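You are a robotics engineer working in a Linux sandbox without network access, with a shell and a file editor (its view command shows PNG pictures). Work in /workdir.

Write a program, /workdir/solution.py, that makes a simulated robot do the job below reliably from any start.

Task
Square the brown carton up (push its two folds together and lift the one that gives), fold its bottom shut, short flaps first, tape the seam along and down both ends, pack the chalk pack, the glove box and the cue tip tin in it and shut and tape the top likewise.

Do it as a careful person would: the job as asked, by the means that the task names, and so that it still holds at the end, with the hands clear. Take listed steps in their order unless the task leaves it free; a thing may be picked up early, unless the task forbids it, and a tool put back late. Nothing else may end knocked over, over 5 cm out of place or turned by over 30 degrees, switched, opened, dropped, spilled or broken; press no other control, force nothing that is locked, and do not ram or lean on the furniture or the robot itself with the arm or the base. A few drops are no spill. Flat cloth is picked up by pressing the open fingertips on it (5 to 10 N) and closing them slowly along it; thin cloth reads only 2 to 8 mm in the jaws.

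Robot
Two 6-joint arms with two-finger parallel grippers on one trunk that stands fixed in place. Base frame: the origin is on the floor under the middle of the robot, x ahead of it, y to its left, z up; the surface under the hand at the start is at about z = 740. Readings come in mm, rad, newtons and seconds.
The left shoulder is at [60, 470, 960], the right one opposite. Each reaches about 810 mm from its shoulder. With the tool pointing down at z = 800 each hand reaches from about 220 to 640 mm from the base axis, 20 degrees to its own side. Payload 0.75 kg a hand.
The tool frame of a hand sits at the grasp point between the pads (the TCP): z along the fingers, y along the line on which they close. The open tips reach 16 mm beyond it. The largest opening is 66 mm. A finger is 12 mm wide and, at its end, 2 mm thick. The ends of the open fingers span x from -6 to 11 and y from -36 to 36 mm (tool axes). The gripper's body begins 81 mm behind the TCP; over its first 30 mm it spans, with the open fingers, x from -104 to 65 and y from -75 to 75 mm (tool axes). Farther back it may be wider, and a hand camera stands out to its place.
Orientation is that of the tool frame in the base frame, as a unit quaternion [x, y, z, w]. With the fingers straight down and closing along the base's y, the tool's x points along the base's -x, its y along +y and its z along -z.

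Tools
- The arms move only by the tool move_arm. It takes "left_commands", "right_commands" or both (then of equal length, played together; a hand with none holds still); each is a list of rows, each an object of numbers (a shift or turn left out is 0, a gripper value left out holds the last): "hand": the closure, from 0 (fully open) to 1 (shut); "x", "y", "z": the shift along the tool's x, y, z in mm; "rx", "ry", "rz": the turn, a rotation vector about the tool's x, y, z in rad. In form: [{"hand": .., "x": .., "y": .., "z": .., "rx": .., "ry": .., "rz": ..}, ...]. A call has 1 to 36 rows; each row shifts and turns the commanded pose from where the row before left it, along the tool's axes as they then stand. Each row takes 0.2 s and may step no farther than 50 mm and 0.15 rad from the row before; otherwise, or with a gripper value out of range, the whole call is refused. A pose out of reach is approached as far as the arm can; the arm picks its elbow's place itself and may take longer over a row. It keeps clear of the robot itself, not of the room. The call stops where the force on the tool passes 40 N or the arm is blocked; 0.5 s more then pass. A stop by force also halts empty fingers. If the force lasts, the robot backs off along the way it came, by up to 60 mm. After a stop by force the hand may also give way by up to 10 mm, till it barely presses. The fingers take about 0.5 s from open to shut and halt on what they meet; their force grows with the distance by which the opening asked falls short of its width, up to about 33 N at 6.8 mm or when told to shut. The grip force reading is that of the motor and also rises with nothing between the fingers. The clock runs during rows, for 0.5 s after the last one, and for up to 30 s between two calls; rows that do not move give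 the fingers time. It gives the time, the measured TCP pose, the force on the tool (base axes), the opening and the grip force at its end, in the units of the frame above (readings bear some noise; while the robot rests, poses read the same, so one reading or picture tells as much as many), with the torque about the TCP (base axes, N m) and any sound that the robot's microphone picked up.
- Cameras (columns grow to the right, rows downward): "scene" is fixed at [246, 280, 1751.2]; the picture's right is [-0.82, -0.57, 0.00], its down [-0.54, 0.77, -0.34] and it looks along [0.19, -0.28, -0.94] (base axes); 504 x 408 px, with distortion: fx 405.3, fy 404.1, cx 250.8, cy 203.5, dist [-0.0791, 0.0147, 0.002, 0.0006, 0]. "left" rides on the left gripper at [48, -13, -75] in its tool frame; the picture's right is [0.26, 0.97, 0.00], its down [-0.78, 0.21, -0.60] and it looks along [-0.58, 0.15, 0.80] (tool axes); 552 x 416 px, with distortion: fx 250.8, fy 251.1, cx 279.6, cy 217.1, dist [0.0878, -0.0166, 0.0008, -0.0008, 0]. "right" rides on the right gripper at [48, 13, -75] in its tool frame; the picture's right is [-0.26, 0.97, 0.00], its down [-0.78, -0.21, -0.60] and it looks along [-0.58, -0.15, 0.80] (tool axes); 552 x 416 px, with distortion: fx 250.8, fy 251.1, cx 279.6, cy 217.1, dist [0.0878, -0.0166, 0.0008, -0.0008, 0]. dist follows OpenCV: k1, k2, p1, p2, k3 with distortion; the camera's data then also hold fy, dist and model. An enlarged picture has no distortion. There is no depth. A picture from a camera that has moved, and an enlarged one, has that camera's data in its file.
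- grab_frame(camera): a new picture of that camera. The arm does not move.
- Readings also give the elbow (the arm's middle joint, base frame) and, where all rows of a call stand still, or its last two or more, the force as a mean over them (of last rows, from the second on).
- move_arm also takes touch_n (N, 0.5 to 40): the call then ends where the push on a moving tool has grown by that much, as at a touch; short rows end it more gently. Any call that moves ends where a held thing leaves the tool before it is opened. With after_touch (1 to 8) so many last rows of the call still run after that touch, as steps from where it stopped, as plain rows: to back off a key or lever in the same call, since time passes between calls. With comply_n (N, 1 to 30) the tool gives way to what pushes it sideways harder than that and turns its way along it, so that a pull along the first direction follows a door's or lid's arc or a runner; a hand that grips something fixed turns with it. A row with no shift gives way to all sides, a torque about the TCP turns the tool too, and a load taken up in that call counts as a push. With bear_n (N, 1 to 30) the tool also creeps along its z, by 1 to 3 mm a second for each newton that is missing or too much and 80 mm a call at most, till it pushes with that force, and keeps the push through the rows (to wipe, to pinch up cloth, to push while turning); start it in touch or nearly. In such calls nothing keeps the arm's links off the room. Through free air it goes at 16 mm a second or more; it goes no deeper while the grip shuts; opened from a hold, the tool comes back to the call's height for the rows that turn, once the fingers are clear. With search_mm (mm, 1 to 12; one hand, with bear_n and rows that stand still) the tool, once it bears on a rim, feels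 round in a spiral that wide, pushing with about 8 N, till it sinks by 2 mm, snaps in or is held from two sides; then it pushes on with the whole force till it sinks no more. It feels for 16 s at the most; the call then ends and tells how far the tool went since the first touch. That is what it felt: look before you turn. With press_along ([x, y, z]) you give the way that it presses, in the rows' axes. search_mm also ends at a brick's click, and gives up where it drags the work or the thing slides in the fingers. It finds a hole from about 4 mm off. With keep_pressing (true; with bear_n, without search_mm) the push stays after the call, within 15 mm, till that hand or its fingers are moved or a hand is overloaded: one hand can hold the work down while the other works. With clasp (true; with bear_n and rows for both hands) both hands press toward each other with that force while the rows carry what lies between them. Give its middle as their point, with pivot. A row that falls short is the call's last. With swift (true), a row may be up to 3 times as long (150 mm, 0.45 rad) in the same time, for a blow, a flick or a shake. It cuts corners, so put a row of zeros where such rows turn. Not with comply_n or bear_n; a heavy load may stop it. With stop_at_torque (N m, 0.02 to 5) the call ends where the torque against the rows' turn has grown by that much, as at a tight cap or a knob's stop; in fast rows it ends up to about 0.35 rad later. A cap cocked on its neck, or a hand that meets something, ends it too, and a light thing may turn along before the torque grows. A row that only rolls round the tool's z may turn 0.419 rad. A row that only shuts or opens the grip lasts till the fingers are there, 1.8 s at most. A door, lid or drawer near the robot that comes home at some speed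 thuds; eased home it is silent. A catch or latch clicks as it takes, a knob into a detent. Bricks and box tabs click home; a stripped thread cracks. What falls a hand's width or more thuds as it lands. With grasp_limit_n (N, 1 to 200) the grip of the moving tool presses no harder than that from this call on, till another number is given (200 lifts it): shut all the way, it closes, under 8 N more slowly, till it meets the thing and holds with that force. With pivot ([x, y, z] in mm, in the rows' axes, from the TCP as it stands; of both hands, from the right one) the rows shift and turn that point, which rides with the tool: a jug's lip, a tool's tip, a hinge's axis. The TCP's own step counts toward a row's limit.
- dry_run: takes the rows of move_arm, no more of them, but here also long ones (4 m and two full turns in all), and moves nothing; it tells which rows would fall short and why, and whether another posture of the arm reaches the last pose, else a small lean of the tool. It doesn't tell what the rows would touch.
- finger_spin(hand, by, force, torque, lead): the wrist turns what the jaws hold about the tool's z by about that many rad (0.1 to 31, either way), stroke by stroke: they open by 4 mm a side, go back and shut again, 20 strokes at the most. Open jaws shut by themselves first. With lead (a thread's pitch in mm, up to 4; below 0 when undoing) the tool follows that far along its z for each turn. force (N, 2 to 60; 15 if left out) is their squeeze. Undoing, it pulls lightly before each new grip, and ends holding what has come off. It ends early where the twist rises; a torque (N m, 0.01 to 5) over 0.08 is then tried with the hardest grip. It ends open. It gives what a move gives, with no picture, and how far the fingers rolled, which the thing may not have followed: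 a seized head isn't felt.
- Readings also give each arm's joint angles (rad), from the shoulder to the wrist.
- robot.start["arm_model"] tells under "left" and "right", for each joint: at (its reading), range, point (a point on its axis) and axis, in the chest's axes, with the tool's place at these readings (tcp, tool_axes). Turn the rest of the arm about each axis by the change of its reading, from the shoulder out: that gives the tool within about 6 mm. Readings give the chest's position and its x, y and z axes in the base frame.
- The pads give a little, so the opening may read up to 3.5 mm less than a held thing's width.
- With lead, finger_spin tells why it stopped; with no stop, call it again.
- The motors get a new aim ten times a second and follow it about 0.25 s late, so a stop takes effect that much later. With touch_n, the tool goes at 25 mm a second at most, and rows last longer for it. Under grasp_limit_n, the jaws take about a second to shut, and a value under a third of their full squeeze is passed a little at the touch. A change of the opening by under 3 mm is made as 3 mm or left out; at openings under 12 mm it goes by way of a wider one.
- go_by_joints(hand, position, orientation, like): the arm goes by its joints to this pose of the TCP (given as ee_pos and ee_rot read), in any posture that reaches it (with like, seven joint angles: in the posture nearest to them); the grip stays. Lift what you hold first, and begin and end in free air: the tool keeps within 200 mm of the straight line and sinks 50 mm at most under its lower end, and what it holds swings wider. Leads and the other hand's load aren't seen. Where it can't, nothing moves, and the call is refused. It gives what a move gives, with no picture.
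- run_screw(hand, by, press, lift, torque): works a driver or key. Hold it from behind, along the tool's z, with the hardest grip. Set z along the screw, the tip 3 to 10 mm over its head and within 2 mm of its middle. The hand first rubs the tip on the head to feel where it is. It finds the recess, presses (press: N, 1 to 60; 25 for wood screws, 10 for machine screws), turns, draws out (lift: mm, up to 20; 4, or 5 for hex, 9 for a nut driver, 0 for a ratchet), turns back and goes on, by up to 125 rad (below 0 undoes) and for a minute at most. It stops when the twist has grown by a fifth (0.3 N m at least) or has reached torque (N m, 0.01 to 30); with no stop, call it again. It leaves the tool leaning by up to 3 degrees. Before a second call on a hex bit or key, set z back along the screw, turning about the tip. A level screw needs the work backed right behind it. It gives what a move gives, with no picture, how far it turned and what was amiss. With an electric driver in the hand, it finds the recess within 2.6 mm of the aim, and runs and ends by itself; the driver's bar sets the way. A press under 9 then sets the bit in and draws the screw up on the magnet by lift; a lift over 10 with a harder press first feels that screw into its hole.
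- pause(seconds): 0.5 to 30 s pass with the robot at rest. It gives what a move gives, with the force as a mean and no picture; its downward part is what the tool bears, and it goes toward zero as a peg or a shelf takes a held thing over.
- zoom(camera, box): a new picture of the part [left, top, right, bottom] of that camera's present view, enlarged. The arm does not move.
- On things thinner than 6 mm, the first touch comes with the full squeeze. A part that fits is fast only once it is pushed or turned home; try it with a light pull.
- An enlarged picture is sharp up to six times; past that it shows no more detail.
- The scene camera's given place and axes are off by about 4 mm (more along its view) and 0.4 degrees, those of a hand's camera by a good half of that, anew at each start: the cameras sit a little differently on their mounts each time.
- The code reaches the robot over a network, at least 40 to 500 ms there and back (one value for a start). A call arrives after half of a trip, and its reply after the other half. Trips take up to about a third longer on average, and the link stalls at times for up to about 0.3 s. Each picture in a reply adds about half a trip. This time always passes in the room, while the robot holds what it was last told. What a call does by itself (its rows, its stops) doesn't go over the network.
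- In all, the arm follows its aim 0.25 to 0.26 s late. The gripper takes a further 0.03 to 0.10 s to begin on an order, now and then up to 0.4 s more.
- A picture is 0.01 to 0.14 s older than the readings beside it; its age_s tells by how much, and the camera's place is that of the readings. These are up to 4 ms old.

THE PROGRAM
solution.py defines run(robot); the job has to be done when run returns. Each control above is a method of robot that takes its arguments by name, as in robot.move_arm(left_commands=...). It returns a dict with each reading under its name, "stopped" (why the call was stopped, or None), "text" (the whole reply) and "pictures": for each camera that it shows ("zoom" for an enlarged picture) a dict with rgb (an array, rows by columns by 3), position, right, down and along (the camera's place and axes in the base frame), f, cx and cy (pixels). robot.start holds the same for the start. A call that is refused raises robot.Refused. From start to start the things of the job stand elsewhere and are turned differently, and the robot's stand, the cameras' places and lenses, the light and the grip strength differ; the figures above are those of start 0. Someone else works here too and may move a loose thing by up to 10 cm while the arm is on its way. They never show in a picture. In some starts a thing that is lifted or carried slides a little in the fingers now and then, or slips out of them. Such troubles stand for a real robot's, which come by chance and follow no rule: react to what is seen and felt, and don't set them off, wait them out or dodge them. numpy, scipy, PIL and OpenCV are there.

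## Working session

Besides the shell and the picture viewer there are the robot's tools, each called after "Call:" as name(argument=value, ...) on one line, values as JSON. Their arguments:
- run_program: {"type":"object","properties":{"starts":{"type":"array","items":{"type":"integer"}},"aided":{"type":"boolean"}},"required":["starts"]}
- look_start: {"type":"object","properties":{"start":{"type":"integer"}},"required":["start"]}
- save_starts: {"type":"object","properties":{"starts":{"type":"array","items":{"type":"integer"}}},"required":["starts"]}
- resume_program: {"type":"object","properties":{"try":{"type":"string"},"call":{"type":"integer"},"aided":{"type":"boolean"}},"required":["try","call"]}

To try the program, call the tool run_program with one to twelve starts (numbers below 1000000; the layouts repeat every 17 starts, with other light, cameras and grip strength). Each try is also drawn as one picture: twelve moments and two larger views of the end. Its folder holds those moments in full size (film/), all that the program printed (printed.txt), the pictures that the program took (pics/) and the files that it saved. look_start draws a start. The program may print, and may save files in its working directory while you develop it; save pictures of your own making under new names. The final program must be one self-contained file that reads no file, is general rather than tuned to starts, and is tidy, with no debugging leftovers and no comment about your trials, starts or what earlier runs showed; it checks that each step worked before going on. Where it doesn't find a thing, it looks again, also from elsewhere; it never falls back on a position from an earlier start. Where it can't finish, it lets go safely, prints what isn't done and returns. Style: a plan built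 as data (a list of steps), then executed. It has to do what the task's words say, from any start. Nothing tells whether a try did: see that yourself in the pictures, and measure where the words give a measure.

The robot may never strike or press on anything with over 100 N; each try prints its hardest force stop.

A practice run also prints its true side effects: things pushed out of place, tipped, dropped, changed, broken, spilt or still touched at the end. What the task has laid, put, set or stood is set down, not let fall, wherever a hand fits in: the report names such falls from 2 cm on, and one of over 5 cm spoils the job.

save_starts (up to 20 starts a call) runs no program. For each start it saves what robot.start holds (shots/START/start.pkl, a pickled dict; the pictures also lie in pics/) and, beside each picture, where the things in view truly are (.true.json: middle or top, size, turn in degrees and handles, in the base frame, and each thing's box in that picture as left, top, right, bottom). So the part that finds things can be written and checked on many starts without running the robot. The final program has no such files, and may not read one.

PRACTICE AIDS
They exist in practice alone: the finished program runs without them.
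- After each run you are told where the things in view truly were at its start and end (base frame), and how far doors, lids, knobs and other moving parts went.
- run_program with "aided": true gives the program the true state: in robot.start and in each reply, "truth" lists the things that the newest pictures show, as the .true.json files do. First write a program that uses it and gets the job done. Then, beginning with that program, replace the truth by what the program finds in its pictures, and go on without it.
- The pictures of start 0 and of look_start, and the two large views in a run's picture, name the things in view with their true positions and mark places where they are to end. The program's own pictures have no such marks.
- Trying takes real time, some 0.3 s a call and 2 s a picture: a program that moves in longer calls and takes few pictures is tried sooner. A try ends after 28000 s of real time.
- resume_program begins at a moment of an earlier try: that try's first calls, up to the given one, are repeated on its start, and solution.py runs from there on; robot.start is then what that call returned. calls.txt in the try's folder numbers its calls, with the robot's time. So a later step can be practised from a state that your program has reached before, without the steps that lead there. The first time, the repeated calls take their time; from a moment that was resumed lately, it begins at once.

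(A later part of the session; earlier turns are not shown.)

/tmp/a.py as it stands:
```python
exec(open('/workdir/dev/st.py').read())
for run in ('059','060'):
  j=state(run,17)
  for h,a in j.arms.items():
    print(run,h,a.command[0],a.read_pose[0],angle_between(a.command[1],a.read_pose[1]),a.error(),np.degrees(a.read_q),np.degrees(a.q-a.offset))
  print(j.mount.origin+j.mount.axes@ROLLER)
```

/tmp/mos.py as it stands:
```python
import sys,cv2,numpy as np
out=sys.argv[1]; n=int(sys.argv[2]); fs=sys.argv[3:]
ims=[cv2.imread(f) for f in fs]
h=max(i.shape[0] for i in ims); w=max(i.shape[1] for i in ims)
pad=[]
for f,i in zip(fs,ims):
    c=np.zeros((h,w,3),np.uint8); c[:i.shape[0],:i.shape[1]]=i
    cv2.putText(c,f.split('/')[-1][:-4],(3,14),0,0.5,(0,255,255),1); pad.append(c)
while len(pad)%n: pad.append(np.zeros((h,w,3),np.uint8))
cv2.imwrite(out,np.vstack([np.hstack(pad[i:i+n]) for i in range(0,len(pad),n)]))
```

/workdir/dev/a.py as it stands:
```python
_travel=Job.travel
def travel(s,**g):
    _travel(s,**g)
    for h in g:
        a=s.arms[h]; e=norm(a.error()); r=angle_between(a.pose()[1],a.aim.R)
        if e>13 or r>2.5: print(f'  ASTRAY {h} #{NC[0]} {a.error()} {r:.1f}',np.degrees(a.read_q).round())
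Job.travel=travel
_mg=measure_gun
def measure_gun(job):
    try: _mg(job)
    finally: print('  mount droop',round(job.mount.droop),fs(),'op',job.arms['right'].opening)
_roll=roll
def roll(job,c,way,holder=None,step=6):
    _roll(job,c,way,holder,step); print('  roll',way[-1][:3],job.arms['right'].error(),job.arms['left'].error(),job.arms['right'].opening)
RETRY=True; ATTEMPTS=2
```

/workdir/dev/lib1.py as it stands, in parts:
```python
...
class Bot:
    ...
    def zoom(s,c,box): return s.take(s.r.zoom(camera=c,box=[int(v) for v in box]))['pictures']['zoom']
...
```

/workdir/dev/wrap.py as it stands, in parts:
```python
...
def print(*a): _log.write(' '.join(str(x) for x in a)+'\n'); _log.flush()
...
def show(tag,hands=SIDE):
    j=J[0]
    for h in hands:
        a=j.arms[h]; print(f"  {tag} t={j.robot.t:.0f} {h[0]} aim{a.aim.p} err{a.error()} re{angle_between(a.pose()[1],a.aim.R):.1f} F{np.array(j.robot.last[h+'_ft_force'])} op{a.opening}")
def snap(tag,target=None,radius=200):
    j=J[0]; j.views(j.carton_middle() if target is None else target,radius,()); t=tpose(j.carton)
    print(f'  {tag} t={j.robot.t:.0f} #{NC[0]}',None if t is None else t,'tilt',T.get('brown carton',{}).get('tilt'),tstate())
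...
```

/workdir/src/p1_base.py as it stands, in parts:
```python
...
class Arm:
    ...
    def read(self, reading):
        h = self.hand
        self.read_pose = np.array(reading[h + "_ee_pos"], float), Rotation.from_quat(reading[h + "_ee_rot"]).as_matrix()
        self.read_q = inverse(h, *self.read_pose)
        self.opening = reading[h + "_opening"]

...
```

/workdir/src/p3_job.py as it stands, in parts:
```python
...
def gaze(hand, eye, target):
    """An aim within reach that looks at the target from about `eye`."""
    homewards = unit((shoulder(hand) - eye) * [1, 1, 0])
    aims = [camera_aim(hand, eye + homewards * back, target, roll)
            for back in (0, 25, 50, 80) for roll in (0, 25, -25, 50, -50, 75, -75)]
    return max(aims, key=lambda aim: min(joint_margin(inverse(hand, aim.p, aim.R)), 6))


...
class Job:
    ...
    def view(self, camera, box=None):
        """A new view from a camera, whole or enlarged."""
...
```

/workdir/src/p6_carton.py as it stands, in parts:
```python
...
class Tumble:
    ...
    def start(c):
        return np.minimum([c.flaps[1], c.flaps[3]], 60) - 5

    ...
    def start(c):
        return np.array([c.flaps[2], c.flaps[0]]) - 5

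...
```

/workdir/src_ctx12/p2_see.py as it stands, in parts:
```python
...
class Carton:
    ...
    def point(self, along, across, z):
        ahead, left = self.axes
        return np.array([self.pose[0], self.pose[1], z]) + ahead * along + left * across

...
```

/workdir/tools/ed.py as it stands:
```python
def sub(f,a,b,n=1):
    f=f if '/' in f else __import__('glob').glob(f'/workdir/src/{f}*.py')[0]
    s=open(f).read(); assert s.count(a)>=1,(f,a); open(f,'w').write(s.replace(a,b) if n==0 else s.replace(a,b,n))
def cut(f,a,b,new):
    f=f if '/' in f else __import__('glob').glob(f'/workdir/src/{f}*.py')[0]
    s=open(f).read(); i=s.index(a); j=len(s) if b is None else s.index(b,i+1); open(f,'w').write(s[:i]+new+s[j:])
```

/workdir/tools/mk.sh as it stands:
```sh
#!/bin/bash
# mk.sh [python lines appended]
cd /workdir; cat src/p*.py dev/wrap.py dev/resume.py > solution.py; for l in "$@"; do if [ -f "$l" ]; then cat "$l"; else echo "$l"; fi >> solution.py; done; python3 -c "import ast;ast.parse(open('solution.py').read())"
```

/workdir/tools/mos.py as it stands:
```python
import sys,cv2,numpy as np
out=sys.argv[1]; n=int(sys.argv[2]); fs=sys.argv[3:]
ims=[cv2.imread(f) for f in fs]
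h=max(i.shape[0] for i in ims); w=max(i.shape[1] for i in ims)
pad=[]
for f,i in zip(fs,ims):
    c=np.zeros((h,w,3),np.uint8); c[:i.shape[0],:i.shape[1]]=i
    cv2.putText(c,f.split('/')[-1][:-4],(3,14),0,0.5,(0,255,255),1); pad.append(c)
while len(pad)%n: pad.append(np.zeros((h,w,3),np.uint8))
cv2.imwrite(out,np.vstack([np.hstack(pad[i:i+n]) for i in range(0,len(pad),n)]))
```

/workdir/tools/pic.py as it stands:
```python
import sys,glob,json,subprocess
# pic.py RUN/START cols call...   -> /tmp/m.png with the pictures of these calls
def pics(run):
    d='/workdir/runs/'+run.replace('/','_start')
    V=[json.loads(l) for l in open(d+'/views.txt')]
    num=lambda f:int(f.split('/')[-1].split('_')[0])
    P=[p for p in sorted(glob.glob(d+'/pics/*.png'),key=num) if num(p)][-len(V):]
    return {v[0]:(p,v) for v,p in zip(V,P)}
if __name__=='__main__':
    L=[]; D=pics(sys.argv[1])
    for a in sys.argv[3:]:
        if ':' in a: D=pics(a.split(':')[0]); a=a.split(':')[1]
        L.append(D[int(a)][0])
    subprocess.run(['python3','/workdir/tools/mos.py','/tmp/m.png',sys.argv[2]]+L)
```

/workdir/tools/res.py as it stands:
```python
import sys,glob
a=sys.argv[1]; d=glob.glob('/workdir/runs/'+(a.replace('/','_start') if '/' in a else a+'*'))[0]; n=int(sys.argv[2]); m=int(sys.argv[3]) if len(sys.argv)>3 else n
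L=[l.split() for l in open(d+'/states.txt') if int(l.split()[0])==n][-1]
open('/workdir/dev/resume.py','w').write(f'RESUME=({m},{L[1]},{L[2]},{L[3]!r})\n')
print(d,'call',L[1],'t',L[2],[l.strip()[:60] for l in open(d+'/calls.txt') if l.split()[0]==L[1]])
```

```bash
cd /workdir && cat src/p6_carton.py; sed -n 1,40p dev/t40.py; cat dev/ld.py
```

```text
# ---------------------------------------------------------------- squaring and turning the carton

FOLDING_POSE = np.array([410.0, -30, 90])
TAPING_POSE = {INVERTED: np.array([362.0, -126, -2]), UPRIGHT: np.array([372.0, -120, 5])}

# The carton's skew, the fingers' lean and opening, their push sideways and down.
BENDING_PAST_SQUARE = ((98, -10, 24, 3, 14), (100, -10, 35, 3, 14), (102, -10, 46, 3, 13), (112, 8, 46, 1.5, 10),
                       (124, 18, 46, 0.5, 7), (135, 20, 46, 0, 6))
BACK_TO_SQUARE = ((120, 20, 46, 0, 3), (105, 20, 46, 0, 2), (92, 20, 46, 0, 0))


def both(poses):
    """Turns a list of {hand: aim} into {hand: list of aims}."""
    return {hand: [pose[hand] for pose in poses] for hand in poses[0]}


def stopper(c, across, height, lean=24, push=ZERO):
    """The left fingertips, which stop the fold that stays on the table."""
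    ahead, left = c.axes
    stretch = np.interp(norm(c.point(0, LENGTH / 2, 960) - shoulder("left")), [500, 560, 680], [-14, 0, 20])
    R = turn(-left * stretch) @ frame(leaning(-left, lean), -ahead)
    return Aim(c.point(0, across, TABLE + height), R, push, 1, np.array([0, -2, 16.0]))


def lifter(c, skew, push=ZERO):
    """The right fingers, a little apart: the lower tip meets the flat fold, later the corner nests between both."""
    ahead, left = c.axes
    lean, opening = np.interp(skew, [20, 85], [25, 40]), 24
    top = opening * min(1 / cos(lean), cos(lean) + sin(lean) * cos(skew) / sin(max(skew, 1)))
    nested = np.clip((skew - 20) / 50, 0, 1)
    at = np.array([2, opening / 2 - top * cos(lean), 16 - top * sin(lean) * nested])
    fold = c.point(0, -LENGTH / 2 - WIDTH * cos(skew), TABLE + BOARD + WIDTH * sin(skew))
    outside = (Z - left * (1 + cos(skew))) * BOARD * nested
    return Aim(fold + outside, frame(leaning(left, lean), -ahead), push, closure_for(opening), at)


def presser(c, skew, lean, opening, side, down):
    """The right hand's upper fingertip on the uppermost wall, the other clear of the corner, which would pinch it."""
    ahead, left = c.axes
    p = c.point(0, 22 - LENGTH / 2 - WIDTH * cos(skew), TABLE + 2 * BOARD + WIDTH * sin(skew))
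    return Aim(p, frame(leaning(left, lean), -ahead), left * side - Z * down, closure_for(opening), np.array([2, opening / 2, 16]))


def squeeze(c, skew, rise=0.0, effort=1.0):
    """Both hands pushing the folds together along the carton's diagonal."""
    left = c.axes[1]
    line = unit(stopper(c, 110, BOARD).p - lifter(c, skew).p) * np.interp(skew, [10, 20, 45, 70], [15, 12, 7, 5]) * effort
    return {"left": stopper(c, 110, 0, 24 + skew / 5, -left * (line @ left) * min(1, (100 - skew) / 30) - Z),
            "right": lifter(c, skew, line - Z * np.interp(skew, [45, 88], [0, 11])).but(Z * rise)}


def spare_span(job):
    """How much farther apart the two hands are than they should be."""
    left, right = job.arms.values()
    return norm(left.aim.p + left.error() - right.aim.p - right.error()) - norm(left.aim.p - right.aim.p)


def pop_open(job, height):
    """Pushes the folds together, the free one at the seam between its two layers, and lifts it; True if it gives."""
    c = job.approach_carton(lambda c: {"left": stopper(c, 122, 60), "right": lifter(c, c.skew).but(Z * 55 - c.axes[1] * 15)})
    left, arm = c.axes[1], job.arms["right"]
    aim, rise = lifter(c, c.skew).but(-left * 9), 0.0
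    if c.skew < 10:
        job.move((12, 4), 1, left=stopper(c, 120, 0), right=[aim, replace(aim, p=aim.p * [1, 1, 0] + Z * TABLE, push=-Z * 3)])
        wanted = arm.aim.p[2] + arm.error()[2] + height + WIDTH * (sin(c.skew) - sin(2))
        rise = wanted - aim.p[2]
        for near in (3, 6):
            job.move(3, 1, left=stopper(c, 118 - near, 0, push=-Z), right=aim.but(left * near + Z * rise))
            rise += wanted - arm.aim.p[2] - arm.error()[2]
    else:
        job.move(12, left=stopper(c, 120, 0), right=aim)
    job.move(4, 1, **both([squeeze(c, c.skew, rise, 0.2), squeeze(c, c.skew, rise)]))
    path = [squeeze(c, skew, rise) for skew in (c.skew, 6, 10, 15, 20, 30, 40) if skew >= c.skew]
    if spare_span(job) > -15:
        job.move(9, 1, **both(path))
        if abs(spare_span(job)) < 12:
            return True
        job.move(12, **both(path[::-1] + [squeeze(c, c.skew, rise, 0.1)]))
    job.withdraw()
    return False


def clear_work_area(job):
    make_ready(job, ITEMS)
    put_gun(job, gun_aside)


def square(job):
    """Opens the flat carton and bends it past square, so that it springs back to square."""
    if abs(job.locate_carton().skew - 90) < 5:
        return
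    if gun_room(job, job.things[GUN]) < GUN_ROOM / 2 or any(in_the_way(job, name, job.things[name]) for name in ITEMS):
        clear_work_area(job)
    if not any(pop_open(job, height) for height in (8, 10, 6.5, 9)):
        raise Setback("the fold does not give")
    c = job.carton
    left = c.axes[1]
    job.move(9, **both([squeeze(c, skew) for skew in (50, 60, 70, 80, 88) if skew > min(c.skew, 85)]))
    job.move(25, left=[stopper(c, 125, 40, 40), stopper(c, 170, 150, 30), stopper(c, 220, 200, 20)])
    job.move(10, right=[lifter(c, 96, left * 3.5 - Z * 14)] + [presser(c, *stage) for stage in BENDING_PAST_SQUARE])
    job.wait(12)
    job.move((15, 15, 10, 25), right=[presser(c, *stage) for stage in BACK_TO_SQUARE] + [backed(presser(c, 90, 20, 46, 0, 0), 90)])
    job.carton = replace(c, skew=90.0)
    if abs(job.locate_carton().skew - 90) > 5:
        raise Setback(f"the carton stands at {job.carton.skew:.0f} degrees")


@dataclass
class Tumble:
    """A turn of the carton, clasped between the two left fingertips and the shut right ones."""
    start: np.ndarray
    end: np.ndarray
    half: float
    above: float
    roll: float
    angle: float
    tilts: tuple
    height: object

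    def hands(self, t, gap=0.0, push=0.0, lift=0.0):
        x, y, yaw = self.start + (self.end - self.start) * t
        swivel = turn(Z * yaw)
        R = swivel @ turn(Y * self.angle * t)
        middle = np.array([x, y, TABLE + self.height(t) + lift])
        tilt = np.interp(t, np.linspace(0, 1, len(self.tilts)), self.tilts)
        return {hand: Aim(middle + R @ [0, s * (self.half + gap), self.above],
                          R @ turn(Y * self.roll) @ turn(X * s * tilt) @ frame(-s * Y, -Z),
                          -s * push * R[:, 1], 0.1 if hand == "left" else 1, Z * 16) for hand, s in SIDE.items()}

    def hovers(self):
        return self.hands(0, 45, lift=50)

    def perform(self, job, push=10):
        job.move((25, 8, 8), **both([self.hands(0, 22), self.hands(0), self.hands(0, push=push)]))
        job.move(20, **both([self.hands(t, push=push, lift=12) for t in np.linspace(0, 1, int(abs(self.angle) / 7) + 2)]))
        job.move((5, 8, 10, 35), **both([self.hands(1, push=push, lift=-2), self.hands(1, lift=-2), self.hands(1, 25),
                                         self.hands(1, 70, lift=60)]))


def onto_its_top(c):
    return Tumble(c.pose, FOLDING_POSE - [0, 0, 90], LENGTH / 2 + BOARD, 15, 10, 90, (12, 6, 0),
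                  lambda t: 127 * sin(90 * t) + 78.5 * cos(90 * t))


def onto_its_bottom(c):
    return Tumble(np.array([*c.pose[:2], wrap(c.pose[2], 180)]), PACKING_POSE, WIDTH / 2 + BOARD, 0, 180, -180, (4, 7, 8, 8, 10, 17),
                  lambda t: max(114 * sin(180 * t) + depth * cos(180 * t) for depth in (MIDDLE[INVERTED], -MIDDLE[UPRIGHT])))


def tumble(job, plan, result):
    """Clasps the carton between both hands and turns it over into the stance of `result`."""
    job.locate_carton()
    before = job.approach_carton(lambda c: plan(c).hovers())
    plan(before).perform(job)
    try:
        job.carton = result
        if job.locate_carton().stance == UPRIGHT and shows_taped_seam(job, replace(before, pose=job.carton.pose)):
            raise Setback("the carton has not turned over")
    except Setback:
        job.carton = before
        raise


def stands_at(c, pose, tolerance):
    return norm(c.pose[:2] - pose[:2]) < tolerance and abs(wrap(c.pose[2] - pose[2], 180)) < tolerance / 3


def carry(job, pose, tolerance):
    """Lifts the standing carton over to a pose by its long walls, unless it is near enough."""
    def plan(c):
        return Tumble(facing(c, X).pose, pose, WIDTH / 2 + BOARD, 5, 0, 0, (14,), lambda t: MIDDLE[c.stance])

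    for _ in range(3):
        job.carton = facing(job.locate_carton(), X)
        if stands_at(job.carton, pose, tolerance):
            return
        plan(job.approach_carton(lambda c: plan(c).hovers())).perform(job)
        job.carton = replace(job.carton, pose=pose)
    raise Setback("the carton does not come to its place")


def swing_path(c, pose, side, sense, lean):
    """The aims of a hand that pinches a long flap (side -1 or 1) and draws the carton round to a pose."""
    angle = c.flaps[1 + side]
    path = []
    for t in np.linspace(0, 1, int(abs(pose[2] - c.pose[2]) / 7) + 2):
        now = replace(c, pose=c.pose + (pose - c.pose) * t)
        ahead, left = now.axes
        up = Z * cos(angle) - left * side * sin(angle)
        path.append(Aim(now.point(0, side * (WIDTH + BOARD) / 2, c.crease) + up * 57,
                        frame(ahead * sin(lean) - up * cos(lean), ahead * sense)))
    return path


def best_swing(job, c, pose):
    """The hand, the carton's pose at the end and the path of the easiest swing."""
    targets = [np.array([*pose[:2], pose[2] + half]) for half in range(-720, 721, 180) if abs(pose[2] + half - c.pose[2]) < 130]

    def rated(hand, target, side, sense, lean):
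        path = swing_path(c, target, side, sense, lean)
        ease = job.arms[hand].ease([backed(path[0], 55)] + path + [backed(path[-1], 55)])
        return min(ease, 10) - abs(target[2] - c.pose[2]) / 100 - abs(lean) / 20, hand, target, path

    options = (rated(*option) for option in product(SIDE, targets, (1, -1), (1, -1), (0, 22, -22)))
    return max(options, key=lambda option: option[0])[1:]


def swing(job, pose, tolerance):
    """Draws the standing carton round to a pose by one of its long flaps, unless it is near enough."""
    for _ in range(4):
        c = job.locate_carton()
        if stands_at(c, pose, tolerance):
            return

        def hovers(c):
            hand, _, path = best_swing(job, c, pose)
            return {hand: backed(path[0], 55).but(grip=0.3)}

        hand, target, path = best_swing(job, job.approach_carton(hovers), pose)
        job.move(15, **{hand: path[0]})
        job.grip(hand, 1, 3, grasp_limit_n=200)
        job.move(12, **{hand: [aim.but(Z * 2) for aim in path[1:]]})
        job.grip(hand, 0.3, 3)
        job.move(20, **{hand: backed(path[-1], 55)})
        job.carton = replace(job.carton, pose=target)
    raise Setback("the carton does not come round")


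# ---------------------------------------------------------------- flaps

def facing(c, direction):
    """The same carton with its heading reversed, if need be, so that it runs along a direction."""
    if c.axes[0] @ direction > 0:
        return c
    return replace(c, pose=np.array([*c.pose[:2], wrap(c.pose[2] + 180)]), flaps=c.flaps[2:] + c.flaps[:2])


def on_flap(crease, out, angle, radius, off):
    """A point off a flap's outer face, and that face's normal."""
    normal = out * cos(angle) + Z * sin(angle)
    return crease + radius * (Z * cos(angle) - out * sin(angle)) + normal * (BOARD / 2 + off), normal


def short_flap_tips(c, angles, radius=45, off=0, effort=1):
    ahead, left = c.axes
    aims = {}
    for (hand, s), angle in zip(SIDE.items(), np.broadcast_to(angles, 2)):
        out = ahead * s
        p, normal = on_flap(c.point(s * (LENGTH + BOARD) / 2, -3, c.crease - LONG_CREASE + SHORT_CREASE), out, angle, radius, off)
        R = frame(leaning(-out, np.interp(angle, [0, 90, 140], [50, 25, 1])), -out) @ turn(Z * 55 * s)
        push = -normal * effort * np.interp(angle, [0, 50, 130, 155], [0, 3, 4.5, 7])
        aims[hand] = Aim(p, R, push, 1, np.array([np.interp(angle, [0, 60], [5, -5]), 0, 16]))
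    return aims


def fold_short_flaps(job, farthest):
    """Bends both short flaps far into the carton, so that they spring back to level."""
    swing(job, FOLDING_POSE, 25)
    job.carton = facing(job.carton, Y)

    def start(c):
        return np.minimum([c.flaps[1], c.flaps[3]], 60) - 5

    c = job.approach_carton(lambda c: short_flap_tips(c, start(c), 55, 40))
    job.move(12, **both([short_flap_tips(c, angles) for angles in np.linspace(start(c), farthest, 14)]))
    job.wait(5)
    job.move((15,) * 5 + (30,), **both([short_flap_tips(c, angle, effort=(angle - 80) / 100) for angle in np.linspace(145, 80, 5)]
                                       + [short_flap_tips(c, 45, 110, 60, 0)]))
    job.carton = replace(c, flaps=(c.flaps[0], 88, c.flaps[2], 88))
    if min(job.locate_carton().flaps[1::2]) < 68:
        raise Setback("a short flap still stands up")


def long_flap_tips(c, angles, radius=55, off=0, effort=1):
    aims = {}
    for (hand, s), angle in zip(SIDE.items(), np.broadcast_to(angles, 2)):
        out = c.axes[1] * s
        p, normal = on_flap(c.point(0, s * (WIDTH + BOARD) / 2, c.crease), out, angle, radius, off)
        R = frame(leaning(-out, np.interp(angle, [-30, 0, 90], [68, 63, 50])), -out)
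        push = -normal * effort * np.interp(angle, [-30, 0, 50, 80, 92], [0, 1, 4, 6, 9])
        aims[hand] = Aim(p, R, push, 0.5, np.array([np.interp(angle, [0, 40], [5, -5]), 0, 16]))
    return aims


def fold_long_flaps(job):
    """Presses both long flaps down flat, so that they stay well over and one hand can shut them."""
    swing(job, TAPING_POSE[job.carton.stance], 12)
    job.carton = facing(job.carton, X)

    def start(c):
        return np.array([c.flaps[2], c.flaps[0]]) - 5

    c = job.approach_carton(lambda c: long_flap_tips(c, start(c), 80, 45))
    first = np.linspace(start(c), max(start(c).max(), 10), 4)
    job.move(10, **both([long_flap_tips(c, angles) for angles in [*first, *np.linspace(first[-1], 92, 10)]]))
    job.wait(8)
    job.move((15, 15, 15, 30), **both([long_flap_tips(c, angle, effort=(angle - 50) / 60) for angle in (80, 65, 50)]
                                      + [long_flap_tips(c, 50, 70, 60, 0)]))
    job.carton = replace(c, flaps=(50, 88, 50, 88))
    if min(job.locate_carton().flaps[0::2]) < 44:
        raise Setback("a long flap springs back too far")


def spreading_tips(c, angle, lift=0.0):
    aims = {}
    for hand, s in SIDE.items():
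        out = c.axes[1] * s
        p, normal = on_flap(c.point(0, s * (WIDTH + BOARD) / 2, c.crease), out, angle, 50, -BOARD)
        push = normal * np.interp(angle, [-60, -20, 0], [5, 3, 0])
        aims[hand] = Aim(p + Z * lift, frame(leaning(-out, 20), -out), push, 1, np.array([-6, 0, 14.0]))
    return aims


def spread_long_flaps(job):
    """Bends the long flaps outwards to make room for the hand."""
    swing(job, PACKING_POSE, 25)
    job.carton = facing(job.carton, X)
    c = job.approach_carton(lambda c: spreading_tips(c, 16, 70))
    job.move((15, 8), **both([spreading_tips(c, angle) for angle in np.linspace(16, -64, 9)]))
    job.wait(5)
    job.move((12, 12, 25), **both([spreading_tips(c, -30), spreading_tips(c, -5), spreading_tips(c, -5, 80)]))
    job.carton = replace(c, flaps=(-30, c.flaps[1], -30, c.flaps[3]))
    if max(job.locate_carton().flaps[0::2]) > -14:
        raise Setback("a long flap does not stay spread")
exec(''.join(open(f).read() for f in sorted(__import__('glob').glob('/workdir/src/p*.py'))))
np.set_printoptions(precision=0,suppress=True,linewidth=200)
import itertools,pickle
class R0: start=pickle.load(open('/workdir/shots/0/start.pkl','rb'))
def mk(droop):
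    j=Job(R0); axes=np.diag([1.,-1,-1]); j.mount=Mount(axes,PADS-axes@HANDLE).moved(droop); return j
WAY=DOWN_THE_FAR_END+STICKING_ON+UP_THE_FAR_END+OVER_THE_FAR_EDGE+ALONG_THE_SEAM+ROUND_THE_NEAR_EDGE+DOWN_THE_NEAR_END+CUTTING+CLEAR_OF_THE_END
def rng(hand,aims):
    q=np.degrees([inverse(hand,a.tcp,a.R) for a in aims]); return q.min(0),q.max(0),min(joint_margin(np.radians(x)) for x in q)
def lefts(c): return [straddle(c,85),straddle(c,0),straddle(c,50).but(c.axes[1]*90),steadier(c,70).but(c.axes[1]*70),steadier(c,15),steadier(c,0)]
def lf(c): return [long_flap_tips(c,a,60,o) for a,o in ((-35,50),(-5,50),(-35,0),(0,0),(50,0),(92,0))]
if __name__=='__main__':
  j=mk(80)
  for pose in ((423,-438,-12),(434,-463,5),(483,-450,1),(450,-455,19),(449,-411,-9),(548,-497,-10),(582,-480,0),(582,-470,12),(423,-470,0),(423,-411,20),(423,-510,-20),(582,-510,-20)):
    for S in (HOISTING,LAYING_DOWN):
      a=handle_path(j,np.array(pose,float),S); r=rng('right',a); print(pose,round(np.degrees(np.arctan2(a[0].R[1,0],a[0].R[0,0]))-pose[2]),round(j.arms['right'].ease(a),1),r[0][2],r[0][4],end=' | ')
    print()
  for D in ((63,82),):
    J=[mk(d) for d in D]
    for st in (INVERTED,UPRIGHT):
      R=[]
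      for pose in itertools.product((325,340,355,370,385),(-140,-125,-110,-95,-80),(-5,0,5,10,15)):
        if st==UPRIGHT and pose[0]<360: continue
        c=Carton(st,np.array(pose,float))
        r=rng('right',[a for j in J for a in roller_aims(j,c,WAY)]); l=rng('left',lefts(c)); f=min(rng(h,[x[h] for x in lf(c)])[2] for h in SIDE)
        R.append((min(r[2],l[2],f),pose,round(r[2]),round(l[2]),round(f),r[0],r[1],l[0][2]))
      for x in sorted(R,key=lambda x:-x[0])[:7]: print(D,st,*x[1:])
exec(open('/workdir/dev/t40.py').read().split("if __name__")[0])
import sys,json,re,glob
sys.path.insert(0,'/workdir/tools'); from pic import pics
np.set_printoptions(precision=1)
def load(D,n):
    p,v=D[n]; d=json.load(open(p[:-3]+'json')); d['rgb']=cv2.imread(p)[...,::-1]
    w=View(v[1],d,np.array(v[2]),None); w.C,w.R=np.array(v[4]),np.array(v[5]); return w
def looks(run,name):
    D=pics(run)
    for l in open('/workdir/runs/'+run.replace('/','_start')+'/log.txt'):
        m=re.match(r'\s*%s #(\d+) (None|\[[^\]]*\]).*err (None \[[^\]]*\]|None|\[[^\]]*\])'%name,l)
        if m:
            n=int(m[1]); f=lambda s:np.array(s.strip('[]').replace(',',' ').split(),float)
            x=None if m[2]=='None' else f(m[2]); t=x-f(m[3]) if x is not None and m[3][0]=='[' else f(m[3][5:]) if len(m[3])>5 else None
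            yield n,[load(D,k) for k in (n-1,n) if k in D],x,t
```

```bash
cd /workdir && for s in 21 40 41; do echo $s; grep -n -A14 "^== 8" runs/089_start$s/log.txt | cut -c1-200; done; grep -B2 -A25 "^== 6" runs/089_start41/log.txt | cut -c1-200
```

```text
21
54:== 8 check the bottom's tape t=435 #237
55-  carton #241 [ 357.  -117.6   -1.4   89.9   90.    90.    90.    90. ] n281 s0.93 d1.1  err [-2.7 -0.8 -0.4]  bB=90 fB=90 lB=90 rB=90 bW=90 lW=90 rW=90
56-Setback while trying to check the bottom's tape: the left arm cannot reach [ 585.    6. 1070.]
57-  carton #249 [ 357.5 -118.1   -1.4   89.8   90.    90.    90.    90. ] n296 s0.94 d1.1  err [-2.2 -1.4 -0.4]  bB=90 fB=90 lB=90 rB=90 bW=90 lW=90 rW=90
58-Setback while trying to check the bottom's tape: the left arm cannot reach [ 586.    6. 1070.]
59-  carton #257 [ 356.9 -117.9   -1.3   89.9   90.    90.    90.    90. ] n288 s0.96 d1.1  err [-2.7 -1.1 -0.3]  bB=90 fB=90 lB=90 rB=90 bW=90 lW=90 rW=90
60-Setback while trying to check the bottom's tape: the left arm cannot reach [ 585.    6. 1070.]
61-GAVE UP
40
55:== 8 check the bottom's tape t=425 #244
56-  carton #248 [ 354.2 -127.3   -1.5   92.    90.    90.    90.    90. ] n254 s0.91 d1.4  err [-5.5 -0.   0.5]  bB=90 fB=90 lB=90 rB=90 ft=1 bW=92 lW=88 rW=88
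57-Setback while trying to check the bottom's tape: the left arm cannot reach [ 582.   -4. 1070.]
58-  carton #257 [ 354.2 -127.3   -1.5   92.1   90.    90.    90.    90. ] n236 s0.91 d1.4  err [-5.5  0.   0.5]  bB=90 fB=90 lB=90 rB=90 ft=1 bW=92 lW=88 rW=88
59-Setback while trying to check the bottom's tape: the left arm cannot reach [ 582.   -4. 1070.]
60-  carton #266 [ 354.2 -127.7   -1.4   92.2   90.    90.    90.    90. ] n234 s0.91 d1.4  err [-5.5 -0.4  0.6]  bB=90 fB=90 lB=90 rB=90 ft=1 bW=92 lW=88 rW=88
61-Setback while trying to check the bottom's tape: the left arm cannot reach [ 582.   -4. 1070.]
62-GAVE UP
41
56:== 8 check the bottom's tape t=512 #237
57-  carton #241 [ 336.5 -130.2   -2.8   92.    90.    90.    90.    90. ] n248 s0.94 d1.3  err [-0.5 -5.9  0.2]  bB=90 fB=90 lB=91 rB=92 ft=1 bW=92 lW=88 rW=88
58-Setback while trying to check the bottom's tape: the left arm cannot reach [ 567.  -12. 1070.]
59-  carton #250 [ 336.2 -129.5   -2.8   92.    90.    90.    90.    90. ] n217 s0.93 d1.4  err [-0.8 -5.2  0.2]  bB=90 fB=90 lB=91 rB=92 ft=1 bW=92 lW=88 rW=88
60-Setback while trying to check the bottom's tape: the left arm cannot reach [ 567.  -11. 1070.]
61-  carton #259 [ 336.2 -129.9   -2.8   92.    90.    90.    90.    90. ] n224 s0.94 d1.4  err [-0.8 -5.6  0.2]  bB=90 fB=90 lB=91 rB=92 ft=1 bW=92 lW=88 rW=88
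62-Setback while trying to check the bottom's tape: the left arm cannot reach [ 567.  -12. 1070.]
63-GAVE UP
  carton #190 [ 359.5 -128.3   -2.1   91.6   -1.6   87.    -0.2   87.2] n173 s0.94 d0.8  err [-0.1 -5.  -0.1]  fB=-1 lB=89 rB=89 ft=2 bW=92 lW=88 rW=88
  carton #197 [ 360.7 -126.9   -1.9   91.2   56.3   88.    51.4   88.2] n270 s0.97 d1.2  err [ 1.  -4.6  0.1]  bB=53 fB=53 lB=90 rB=90 bW=92 lW=88 rW=88
== 6 tape the bottom t=400 #197
  carton #200 [ 360.9 -126.2   -1.9   91.1   56.3   88.    51.5   88.4] n282 s0.99 d1.2  err [ 1.2 -3.9  0.1]  bB=53 fB=53 lB=90 rB=90 bW=92 lW=88 rW=88
  tape gun #203 [ 433.3 -428.     0.6] m2039 err [-3.7 -6.   0.6] 
  tape gun #206 [ 433.1 -425.6    0.6] m1729 err [-3.9 -3.6  0.6] 
  carton #216 [ 358.6 -126.9   -1.9   91.9   51.    87.8   51.5   88.3] n139 s0.92 d0.8  err [-1.1 -4.6  0.1]  bB=53 fB=53 lB=90 rB=90 bt=2 bW=92 lW=88 rW=88
  mount droop 72 n26 s0.72 d1.6 op 21.8
  roll (134, -40, 15) [-1.4  1.9 -2.8] [-2.5 -0.8 -2.7] 21.8
  SOUND heard 453.1 rip, rip, rip
  roll (65, 12, 38) [ 20.7 -23.7   2.5] [-22.7  -8.7  -2.6] 23.0
  SOUND heard 465.8 rip, rip, rip, rip
  roll (-70, 12, 44) [ 5.4 -0.3  7.5] [-1.4 -0.1 -6.1] 22.9
  SOUND heard 477.0 rip, rip, rip
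  roll (-126, -44, 55) [24.7 -0.4 23.1] [ 0.5 -0.5  2.3] 22.7
  SOUND heard 480.8 rip
  roll (-126, -44, 33) [39.6  4.  35.8] [ 0.5 -0.4  2.2] 22.7
  SOUND heard 483.6 snap, rip
  roll (-155, 30, 40) [ 0.6  0.5 -0.2] [ 0.4 -0.4  2.5] 21.8
  SOUND heard 487.7 snap
== 7 lay the tape gun down t=491 #229
  tape gun #237 [ 461.3 -426.5   -3. ] m2193 err [-1.7 -4.5  0. ] 
== 8 check the bottom's tape t=512 #237
  carton #241 [ 336.5 -130.2   -2.8   92.    90.    90.    90.    90. ] n248 s0.94 d1.3  err [-0.5 -5.9  0.2]  bB=90 fB=90 lB=91 rB=92 ft=1 bW=92 lW=88 rW=88
Setback while trying to check the bottom's tape: the left arm cannot reach [ 567.  -12. 1070.]
  carton #250 [ 336.2 -129.5   -2.8   92.    90.    90.    90.    90. ] n217 s0.93 d1.4  err [-0.8 -5.2  0.2]  bB=90 fB=90 lB=91 rB=92 ft=1 bW=92 lW=88 rW=88
Setback while trying to check the bottom's tape: the left arm cannot reach [ 567.  -11. 1070.]
  carton #259 [ 336.2 -129.9   -2.8   92.    90.    90.    90.    90. ] n224 s0.94 d1.4  err [-0.8 -5.6  0.2]  bB=90 fB=90 lB=91 rB=92 ft=1 bW=92 lW=88 rW=88
```

```bash
cd /workdir && for d in runs/087_start* runs/089_start*; do echo -n "$d "; grep -E "mount droop|roll \(65" $d/log.txt | sed -E 's/ n[0-9]+ s.*//; s/roll \(65, 12, 38\)//' | tr '\n' ' ' | tr -s ' '; echo; done; python3 tools/pic.py 089/41 3 216 217 218; ls runs/089_start41/film; sed -n 216,232p runs/089_start41/calls.txt | cut -c1-150
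```

```text
runs/087_start17  mount droop 83 [-4.6 -2.3 -2. ] [-1.8 -1. -4.6] 22.8 mount droop 80 [-3.1 -1.1 1.5] [-1.5 -1.7 -4.8] 22.8 
runs/087_start21  mount droop 75 [-6.8 -2.4 -3. ] [-2.4 -1.8 -1.5] 22.7 
runs/087_start22  mount droop 80 [ 28.2 -26. -0.5] [-21.9 -9.2 -0.4] 23.1 mount droop 69 [-3.3 -2.9 -2.7] [-2.6 -1.8 -4.1] 22.4 mount droop 64 [ 0. -2.4 -2.3] [-1.5 0.7 -4.4] 22.4 
runs/087_start24  mount droop 73 [-5.1 -2.5 -2.4] [-1.8 -1.2 -2.4] 22.6 mount droop 71 [-2.7 -7.3 -3.1] [-2.2 -0.1 -2.6] 22.6 
runs/087_start25  mount droop 75 [-5.5 -3.3 -3.1] [-3.1 0.1 -4.2] 22.8 
runs/087_start30  mount droop 79 [-3.1 -2.5 -3.3] [-2.3 -0.2 -2.6] 22.7 mount droop 74 [-2.5 -3.9 -3.8] [-2.4 -0.2 -2.9] 22.7 
runs/087_start32  mount droop 76 [-6.1 -2.9 -2.6] [-1.8 -3.1 -2.9] 22.7 mount droop 78 [-7.4 -3.1 -3.3] [ 0.1 -2.1 -3. ] 22.7 
runs/087_start33  mount droop 83 [-7.9 -4. -3.3] [-4.9 -1.6 -1. ] 22.7 mount droop 84 [-4.7 -2.4 -4.3] [-6.4 -1.6 -1.9] 22.7 
runs/089_start21  mount droop 78 [-8.5 -2.3 -3.1] [-3.4 -1.5 -0.9] 22.7 
runs/089_start22  mount droop 83 [-5.4 -3.1 -2.3] [-1. 0. -4.2] 22.4 mount droop 66 [-6.2 -1.9 -2.6] [-1.5 -0.5 -4.5] 22.4 
runs/089_start25  mount droop 72 [-6.8 -2.7 -2.2] [-0.6 -0.6 -4.4] 22.8 mount droop 75 [-5.3 0.2 0. ] [-0.9 0.3 -4.7] 22.8 
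runs/089_start36  mount droop 68 [-5.6 -3.5 -2.2] [-1.3 -2.1 -2.4] 22.4 mount droop 63 [-4.6 -0.8 -2.6] [-2.6 -0.5 -2.8] 22.4 
runs/089_start40  mount droop 80 [-3.2 -0.5 -2.2] [-3.1 -1.7 -3.3] 22.8 
runs/089_start41  mount droop 72 [ 20.7 -23.7 2.5] [-22.7 -8.7 -2.6] 23.0 
runs/089_start43  mount droop 79 [-3.1 -2.7 -1.6] [-2.9 -0.1 -3. ] 22.8 
runs/089_start50  mount droop 76 [-2.6 -3.1 -3. ] [-4.6 -2.1 -1.9] 22.8 
00_0s.png
01_18s.png
02_43s.png
03_74s.png
04_100s.png
05_131s.png
06_169s.png
07_212s.png
08_276s.png
09_350s.png
10_446s.png
11_552s.png
216 437.1 s grab_frame
217 437.9 s grab_frame
218 441.4 s move_arm
219 443.1 s move_arm
220 446.2 s move_arm
221 453.1 s move_arm
222 460.9 s move_arm
223 465.8 s move_arm
224 470.1 s move_arm
225 477.0 s move_arm
226 480.8 s move_arm
227 483.6 s move_arm
228 487.7 s move_arm
229 491.0 s move_arm
230 494.7 s move_arm
231 500.6 s move_arm
232 502.4 s move_armTraceback (most recent call last):
  File "/workdir/tools/pic.py", line 13, in <module>
    L.append(D[int(a)][0])
             ~^^^^^^^^
KeyError: 218
```

```bash
cd /workdir && python3 - <<'E'
exec(open('tools/ed.py').read())
sub('p3',"for back in (0, 25, 50, 80) for roll","for back in (0, 25, 50, 80, 115, 150) for roll")
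E
cat > dev/edge.py <<'E'
_roll2=roll
def roll(job,c,way,holder=None,step=6):
    if way[-1][0]==65:
        for k in range(len(way)):
            _roll2(job,c,way[k:k+1],holder,step); show('  '); snap('edge',c.point(100,0,c.crease),130); job.view('right'); job.view('left')
        raise SystemExit
    _roll2(job,c,way,holder,step)
E
python3 tools/res.py 089/41 6; tools/mk.sh dev/a.py dev/edge.py "RETRY=False"; ls dev
```

```text
/workdir/runs/089_start41 call 197 t 400.0 ['197 401.6 s grab_frame']
a.py
cal1.py
cal2.py
cal3.py
draw.py
drop.py
e1.py
e10.py
e11.py
e12.py
e13.py
e14.py
e15.py
e16.py
e17.py
e18.py
e19.py
e2.py
e20.py
e3.py
e4.py
e5.py
e6.py
e7.py
e8.py
e9.py
edge.py
g.py
g2.py
gun1.py
ident.py
ident2.py
kin.py
ld.py
lib0.py
lib1.py
mc.py
off.py
p7_old.py
pk.py
resume.py
see1.py
sq.py
st.py
steps1.py
t1.py
t10.py
t11.py
t12.py
t13.py
t14.py
t15.py
t16.py
t17.py
t18.py
t19.py
t2.py
t20.py
t21.py
t22.py
t23.py
t24.py
t25.py
t3.py
t30.py
t31.py
t32.py
t33.py
t34.py
t4.py
t40.py
t41.py
t42.py
t43.py
t44.py
t45.py
t46.py
t47.py
t48.py
t49.py
t5.py
t50.py
t51.py
t52.py
t53.py
t54.py
t55.py
t56.py
t57.py
t58.py
t6.py
t7.py
t8.py
t9.py
tm.py
tm2.py
v.py
vis.py
wrap.py
x1.py
x10.py
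x2.py
x3.py
x4.py
x5.py
x6.py
x7.py
x8.py
x9.py
y.py
z.py
```

Call:
resume_program(try="089_start41", call=197, aided=true)

```text
start 41: the program ran to its end; ended at 471 s after 52 calls; force stops 0; side effects: carton back bottom is still touched; carton front bottom is still touched; tape gun is still touched; picture: runs/090_start41/film.png
truly, at the start (base frame, mm): brown carton middle [344.0, -6.0, 742.0], turned -88.0 degrees; chalk pack middle [432.0, 296.0, 753.0], turned -161.0 degrees; brown carton inside top [300.0, -8.0, 818.0], turned -88.0 degrees; glove box middle [658.0, 180.0, 756.0], turned 106.0 degrees; cue tip tin middle [549.0, -10.0, 752.0], turned -177.0 degrees; brown carton back wall middle [350.0, -156.0, 751.0], turned to 178.0 degrees (shut 90.0, open 0.0); brown carton left wall middle [343.0, 29.0, 748.0], turned to 2.0 degrees (shut 90.0, open 0.0); brown carton back bottom flap middle [261.0, -159.0, 751.0], turned to 0.0 degrees (shut 90.0, open 0.0); brown carton back top flap middle [439.0, -152.0, 751.0], turned to 0.0 degrees (shut 90.0, open 0.0); brown carton front bottom flap middle [256.0, -9.0, 742.0], turned to 0.0 degrees (shut 90.0, open 0.0); brown carton front top flap middle [433.0, -3.0, 742.0], turned to 0.0 degrees (shut 90.0, open 0.0); brown carton left bottom flap middle [258.0, 26.0, 748.0], turned to 0.0 degrees (shut 90.0, open 0.0); brown carton left top flap middle [428.0, 32.0, 748.0], turned to 0.0 degrees (shut 90.0, open 0.0); red tape gun middle [437.0, -422.0, 769.0], turned 0.0 degrees
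truly, at the end (base frame, mm): brown carton middle [357.0, -195.0, 866.0], turned -2.0 degrees; chalk pack middle [432.0, 296.0, 753.0], turned -161.0 degrees; brown carton inside top [359.0, -118.0, 911.0], turned -2.0 degrees; glove box middle [518.0, 405.0, 756.0], turned 120.0 degrees; cue tip tin middle [519.0, 224.0, 752.0], turned 168.0 degrees; brown carton left bottom flap middle [288.0, -117.0, 913.0], turned to 90.0 degrees (shut 90.0, open 0.0); brown carton front bottom flap middle [358.0, -157.0, 917.0], turned to 90.3 degrees (shut 90.0, open 0.0); brown carton back bottom flap middle [365.0, -80.0, 917.0], turned to 90.3 degrees (shut 90.0, open 0.0); brown carton left wall middle [250.0, -115.0, 866.0], turned to 87.9 degrees (shut 90.0, open 0.0); brown carton back wall middle [366.0, -42.0, 866.0], turned to 92.1 degrees (shut 90.0, open 0.0); brown carton right bottom flap middle [435.0, -119.0, 913.0], turned to 90.1 degrees (shut 90.0, open 0.0); red tape gun middle [374.0, -127.0, 1073.0], turned -1.0 degrees; brown carton right wall middle [473.0, -122.0, 866.0], turned to 87.9 degrees (shut 90.0, open 0.0); brown carton right top flap middle [473.0, -122.0, 781.0], turned to -0.0 degrees (shut 90.0, open 0.0)
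truly, parts that move: brown carton back wall turns from 90 (shut) to 0 (open) degrees: 178 at the start, 45 to 178 on the way, 92.1 at the end; brown carton left wall turns from 90 (shut) to 0 (open) degrees: 2 at the start, 2 to 135 on the way, 87.9 at the end; brown carton back bottom flap turns from 90 (shut) to 0 (open) degrees: 0 at the start, 0 to 90.3 on the way, 90.3 at the end; brown carton back top flap turns from 90 (shut) to 0 (open) degrees: 0 at the start, -1.7 to 1.6 on the way, 1.6 at the end; brown carton front bottom flap turns from 90 (shut) to 0 (open) degrees: 0 at the start, -1.8 to 90.3 on the way, 90.3 at the end; brown carton front top flap turns from 90 (shut) to 0 (open) degrees: 0 at the start, -0.5 to 4.6 on the way, -0.4 at the end; brown carton left bottom flap turns from 90 (shut) to 0 (open) degrees: 0 at the start, 0 to 150.2 on the way, 90 at the end; brown carton left top flap turns from 90 (shut) to 0 (open) degrees: 0 at the start, 0 to 0 on the way, -0 at the end
```

```bash
cd /workdir && cut -c1-200 runs/090_start41/log.txt; cat tools/pic.py; tail -30 runs/090_start41/calls.txt | cut -c1-60
```

```text
== 6 tape the bottom t=402 #198
  carton #201 [ 360.9 -127.3   -1.9   91.3   56.2   88.    51.4   88.4] n293 s0.96 d1.2  err [ 1.2 -5.   0.1]  bB=53 fB=53 lB=90 rB=90 bW=92 lW=88 rW=88
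  tape gun #204 [ 433.8 -426.8    0.5] m2240 err [-3.2 -4.8  0.5] 
  tape gun #207 [ 432.9 -425.6    0. ] m1899 err [-4.1 -3.6  0. ] 
  carton #217 [ 358.5 -126.7   -2.    91.9   51.3   87.9   51.7   88.3] n136 s0.94 d0.8  err [-1.2 -4.4  0. ]  bB=53 fB=53 lB=90 rB=90 bt=2 bW=92 lW=88 rW=88
  mount droop 73 n24 s0.67 d1.7 op 21.8
  roll (134, -40, 15) [-2.5  1.5 -3.2] [-2.5 -0.8 -2.4] 21.8
  SOUND heard 448.1 rip
  roll (126, -40, 17) [-2.6  0.7 -4.2] [-2.5 -1.1 -2.4] 22.9
     t=448 l aim[ 328.9 -126.2  918.8] err[-2.5 -1.1 -2.4] re0.2 F[-3.2 -7.2 15. ] op65.7
     t=448 r aim[ 486.8 -131.4  878.8] err[-2.6  0.7 -4.2] re1.4 F[14.5  5.3  1.4] op22.9
  edge t=448 #223 [ 359.7 -118.3   -2. ] tilt 90  bB=90 fB=90 lB=90 rB=90 bW=92 lW=88 rW=88
  SOUND heard 451.6 rip
  roll (126, -20, 23) [-3.1 -1.4 -9.1] [-2.5 -0.9 -2.4] 22.9
     t=452 l aim[ 328.9 -126.2  918.8] err[-2.5 -0.9 -2.4] re0.2 F[-3.5 -5.4 15.7] op65.9
     t=452 r aim[ 486.8 -131.4  898.8] err[-3.1 -1.4 -9.1] re1.5 F[12.8  5.9 -1.4] op22.9
  edge t=452 #227 [ 359.7 -118.3   -2. ] tilt 90  bB=90 fB=90 lB=90 rB=90 bW=92 lW=88 rW=88
  SOUND heard 455.2 rip
  roll (126, -4, 29) [-2.8 -2.2 -8.5] [-2.5 -0.7 -2.4] 22.9
     t=455 l aim[ 328.9 -126.2  918.8] err[-2.5 -0.7 -2.4] re0.1 F[-3.9 -3.5 14.7] op65.9
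     t=455 r aim[ 486.8 -131.4  914.8] err[-2.8 -2.2 -8.5] re1.5 F[12.5  4.1 -0.7] op22.9
  edge t=455 #231 [ 359.7 -118.3   -2. ] tilt 90  bB=90 fB=90 lB=90 rB=90 bW=92 lW=88 rW=88
  roll (124, 5, 32) [-2.  -2.6 -5.4] [-2.5 -0.6 -2.5] 22.9
     t=458 l aim[ 328.9 -126.2  918.8] err[-2.5 -0.6 -2.5] re0.2 F[-2.7  2.  14.4] op65.9
     t=458 r aim[ 484.8 -131.4  923.8] err[-2.  -2.6 -5.4] re1.0 F[10.   5.2  1.1] op22.9
  edge t=458 #235 [ 359.7 -118.3   -2. ] tilt 90  bB=90 fB=90 lB=90 rB=90 bW=92 lW=88 rW=88
  SOUND heard 461.7 rip
  roll (112, 12, 35) [ 1.5 -6.2 -4.1] [-2.5 -0.5 -2.6] 22.9
     t=462 l aim[ 328.9 -126.2  918.8] err[-2.5 -0.5 -2.6] re0.3 F[-0.7  1.1 13.7] op65.9
     t=462 r aim[ 472.8 -131.   930.8] err[ 1.5 -6.2 -4.1] re1.2 F[7.6 3.9 1.4] op22.9
  edge t=462 #239 [ 359.7 -118.3   -2. ] tilt 90  bB=90 fB=90 lB=90 rB=90 bW=92 lW=88 rW=88
  roll (95, 12, 38) [-5.9 -1.  -1.6] [-2.4 -0.5 -2.6] 22.9
     t=465 l aim[ 328.9 -126.2  918.8] err[-2.4 -0.5 -2.6] re0.3 F[ 0.2  0.4 14.5] op65.7
     t=465 r aim[ 455.8 -130.4  930.8] err[-5.9 -1.  -1.6] re1.4 F[4.3 2.6 6.7] op22.9
  edge t=465 #243 [ 359.7 -118.3   -2. ] tilt 90  bB=90 fB=90 lB=90 rB=90 bW=92 lW=88 rW=88
  SOUND heard 469.0 rip
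  roll (65, 12, 38) [-6.5 -2.7 -1.4] [-2.4 -0.5 -2.6] 22.9
     t=469 l aim[ 328.9 -126.2  918.8] err[-2.4 -0.5 -2.6] re0.3 F[ 0.1  0.6 14.7] op65.7
     t=469 r aim[ 425.8 -129.4  930.8] err[-6.5 -2.7 -1.4] re1.2 F[3.1 3.1 5.9] op22.9
  edge t=469 #247 [ 359.7 -118.3   -2. ] tilt 90  bB=90 fB=90 lB=90 rB=90 bW=92 lW=88 rW=88
import sys,glob,json,subprocess
# pic.py RUN/START cols call...   -> /tmp/m.png with the pictures of these calls
def pics(run):
    d='/workdir/runs/'+run.replace('/','_start')
    V=[json.loads(l) for l in open(d+'/views.txt')]
    num=lambda f:int(f.split('/')[-1].split('_')[0])
    P=[p for p in sorted(glob.glob(d+'/pics/*.png'),key=num) if num(p)][-len(V):]
    return {v[0]:(p,v) for v,p in zip(V,P)}
if __name__=='__main__':
    L=[]; D=pics(sys.argv[1])
    for a in sys.argv[3:]:
        if ':' in a: D=pics(a.split(':')[0]); a=a.split(':')[1]
        L.append(D[int(a)][0])
    subprocess.run(['python3','/workdir/tools/mos.py','/tmp/m.png',sys.argv[2]]+L)
220 443.5 s move_arm
221 446.6 s move_arm
222 448.1 s move_arm
223 448.4 s zoom
224 449.0 s grab_frame
225 449.6 s grab_frame
226 451.6 s move_arm
227 452.0 s zoom
228 452.6 s grab_frame
229 453.1 s grab_frame
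230 455.2 s move_arm
231 455.6 s zoom
232 456.1 s grab_frame
233 456.7 s grab_frame
234 458.4 s move_arm
235 458.8 s zoom
236 459.4 s grab_frame
237 459.9 s grab_frame
238 461.7 s move_arm
239 462.2 s zoom
240 462.7 s grab_frame
241 463.3 s grab_frame
242 465.3 s move_arm
243 465.7 s zoom
244 466.3 s grab_frame
245 466.9 s grab_frame
246 469.0 s move_arm
247 469.4 s zoom
248 469.9 s grab_frame
249 470.5 s grab_frame
```

```bash
cd /workdir && cp solution.py /tmp/sol_keep.py && cat > solution.py <<'E'
import json
def run(robot):
    print(robot.start['text'])
    r=robot.zoom(camera='scene',box=[200,100,400,260])
    for t in r.get('truth',[]): print({k:v for k,v in t.items() if k!='box'})
    robot.grab_frame(camera='left'); robot.grab_frame(camera='right'); robot.grab_frame(camera='scene')
E
```

```text
(no output)
```

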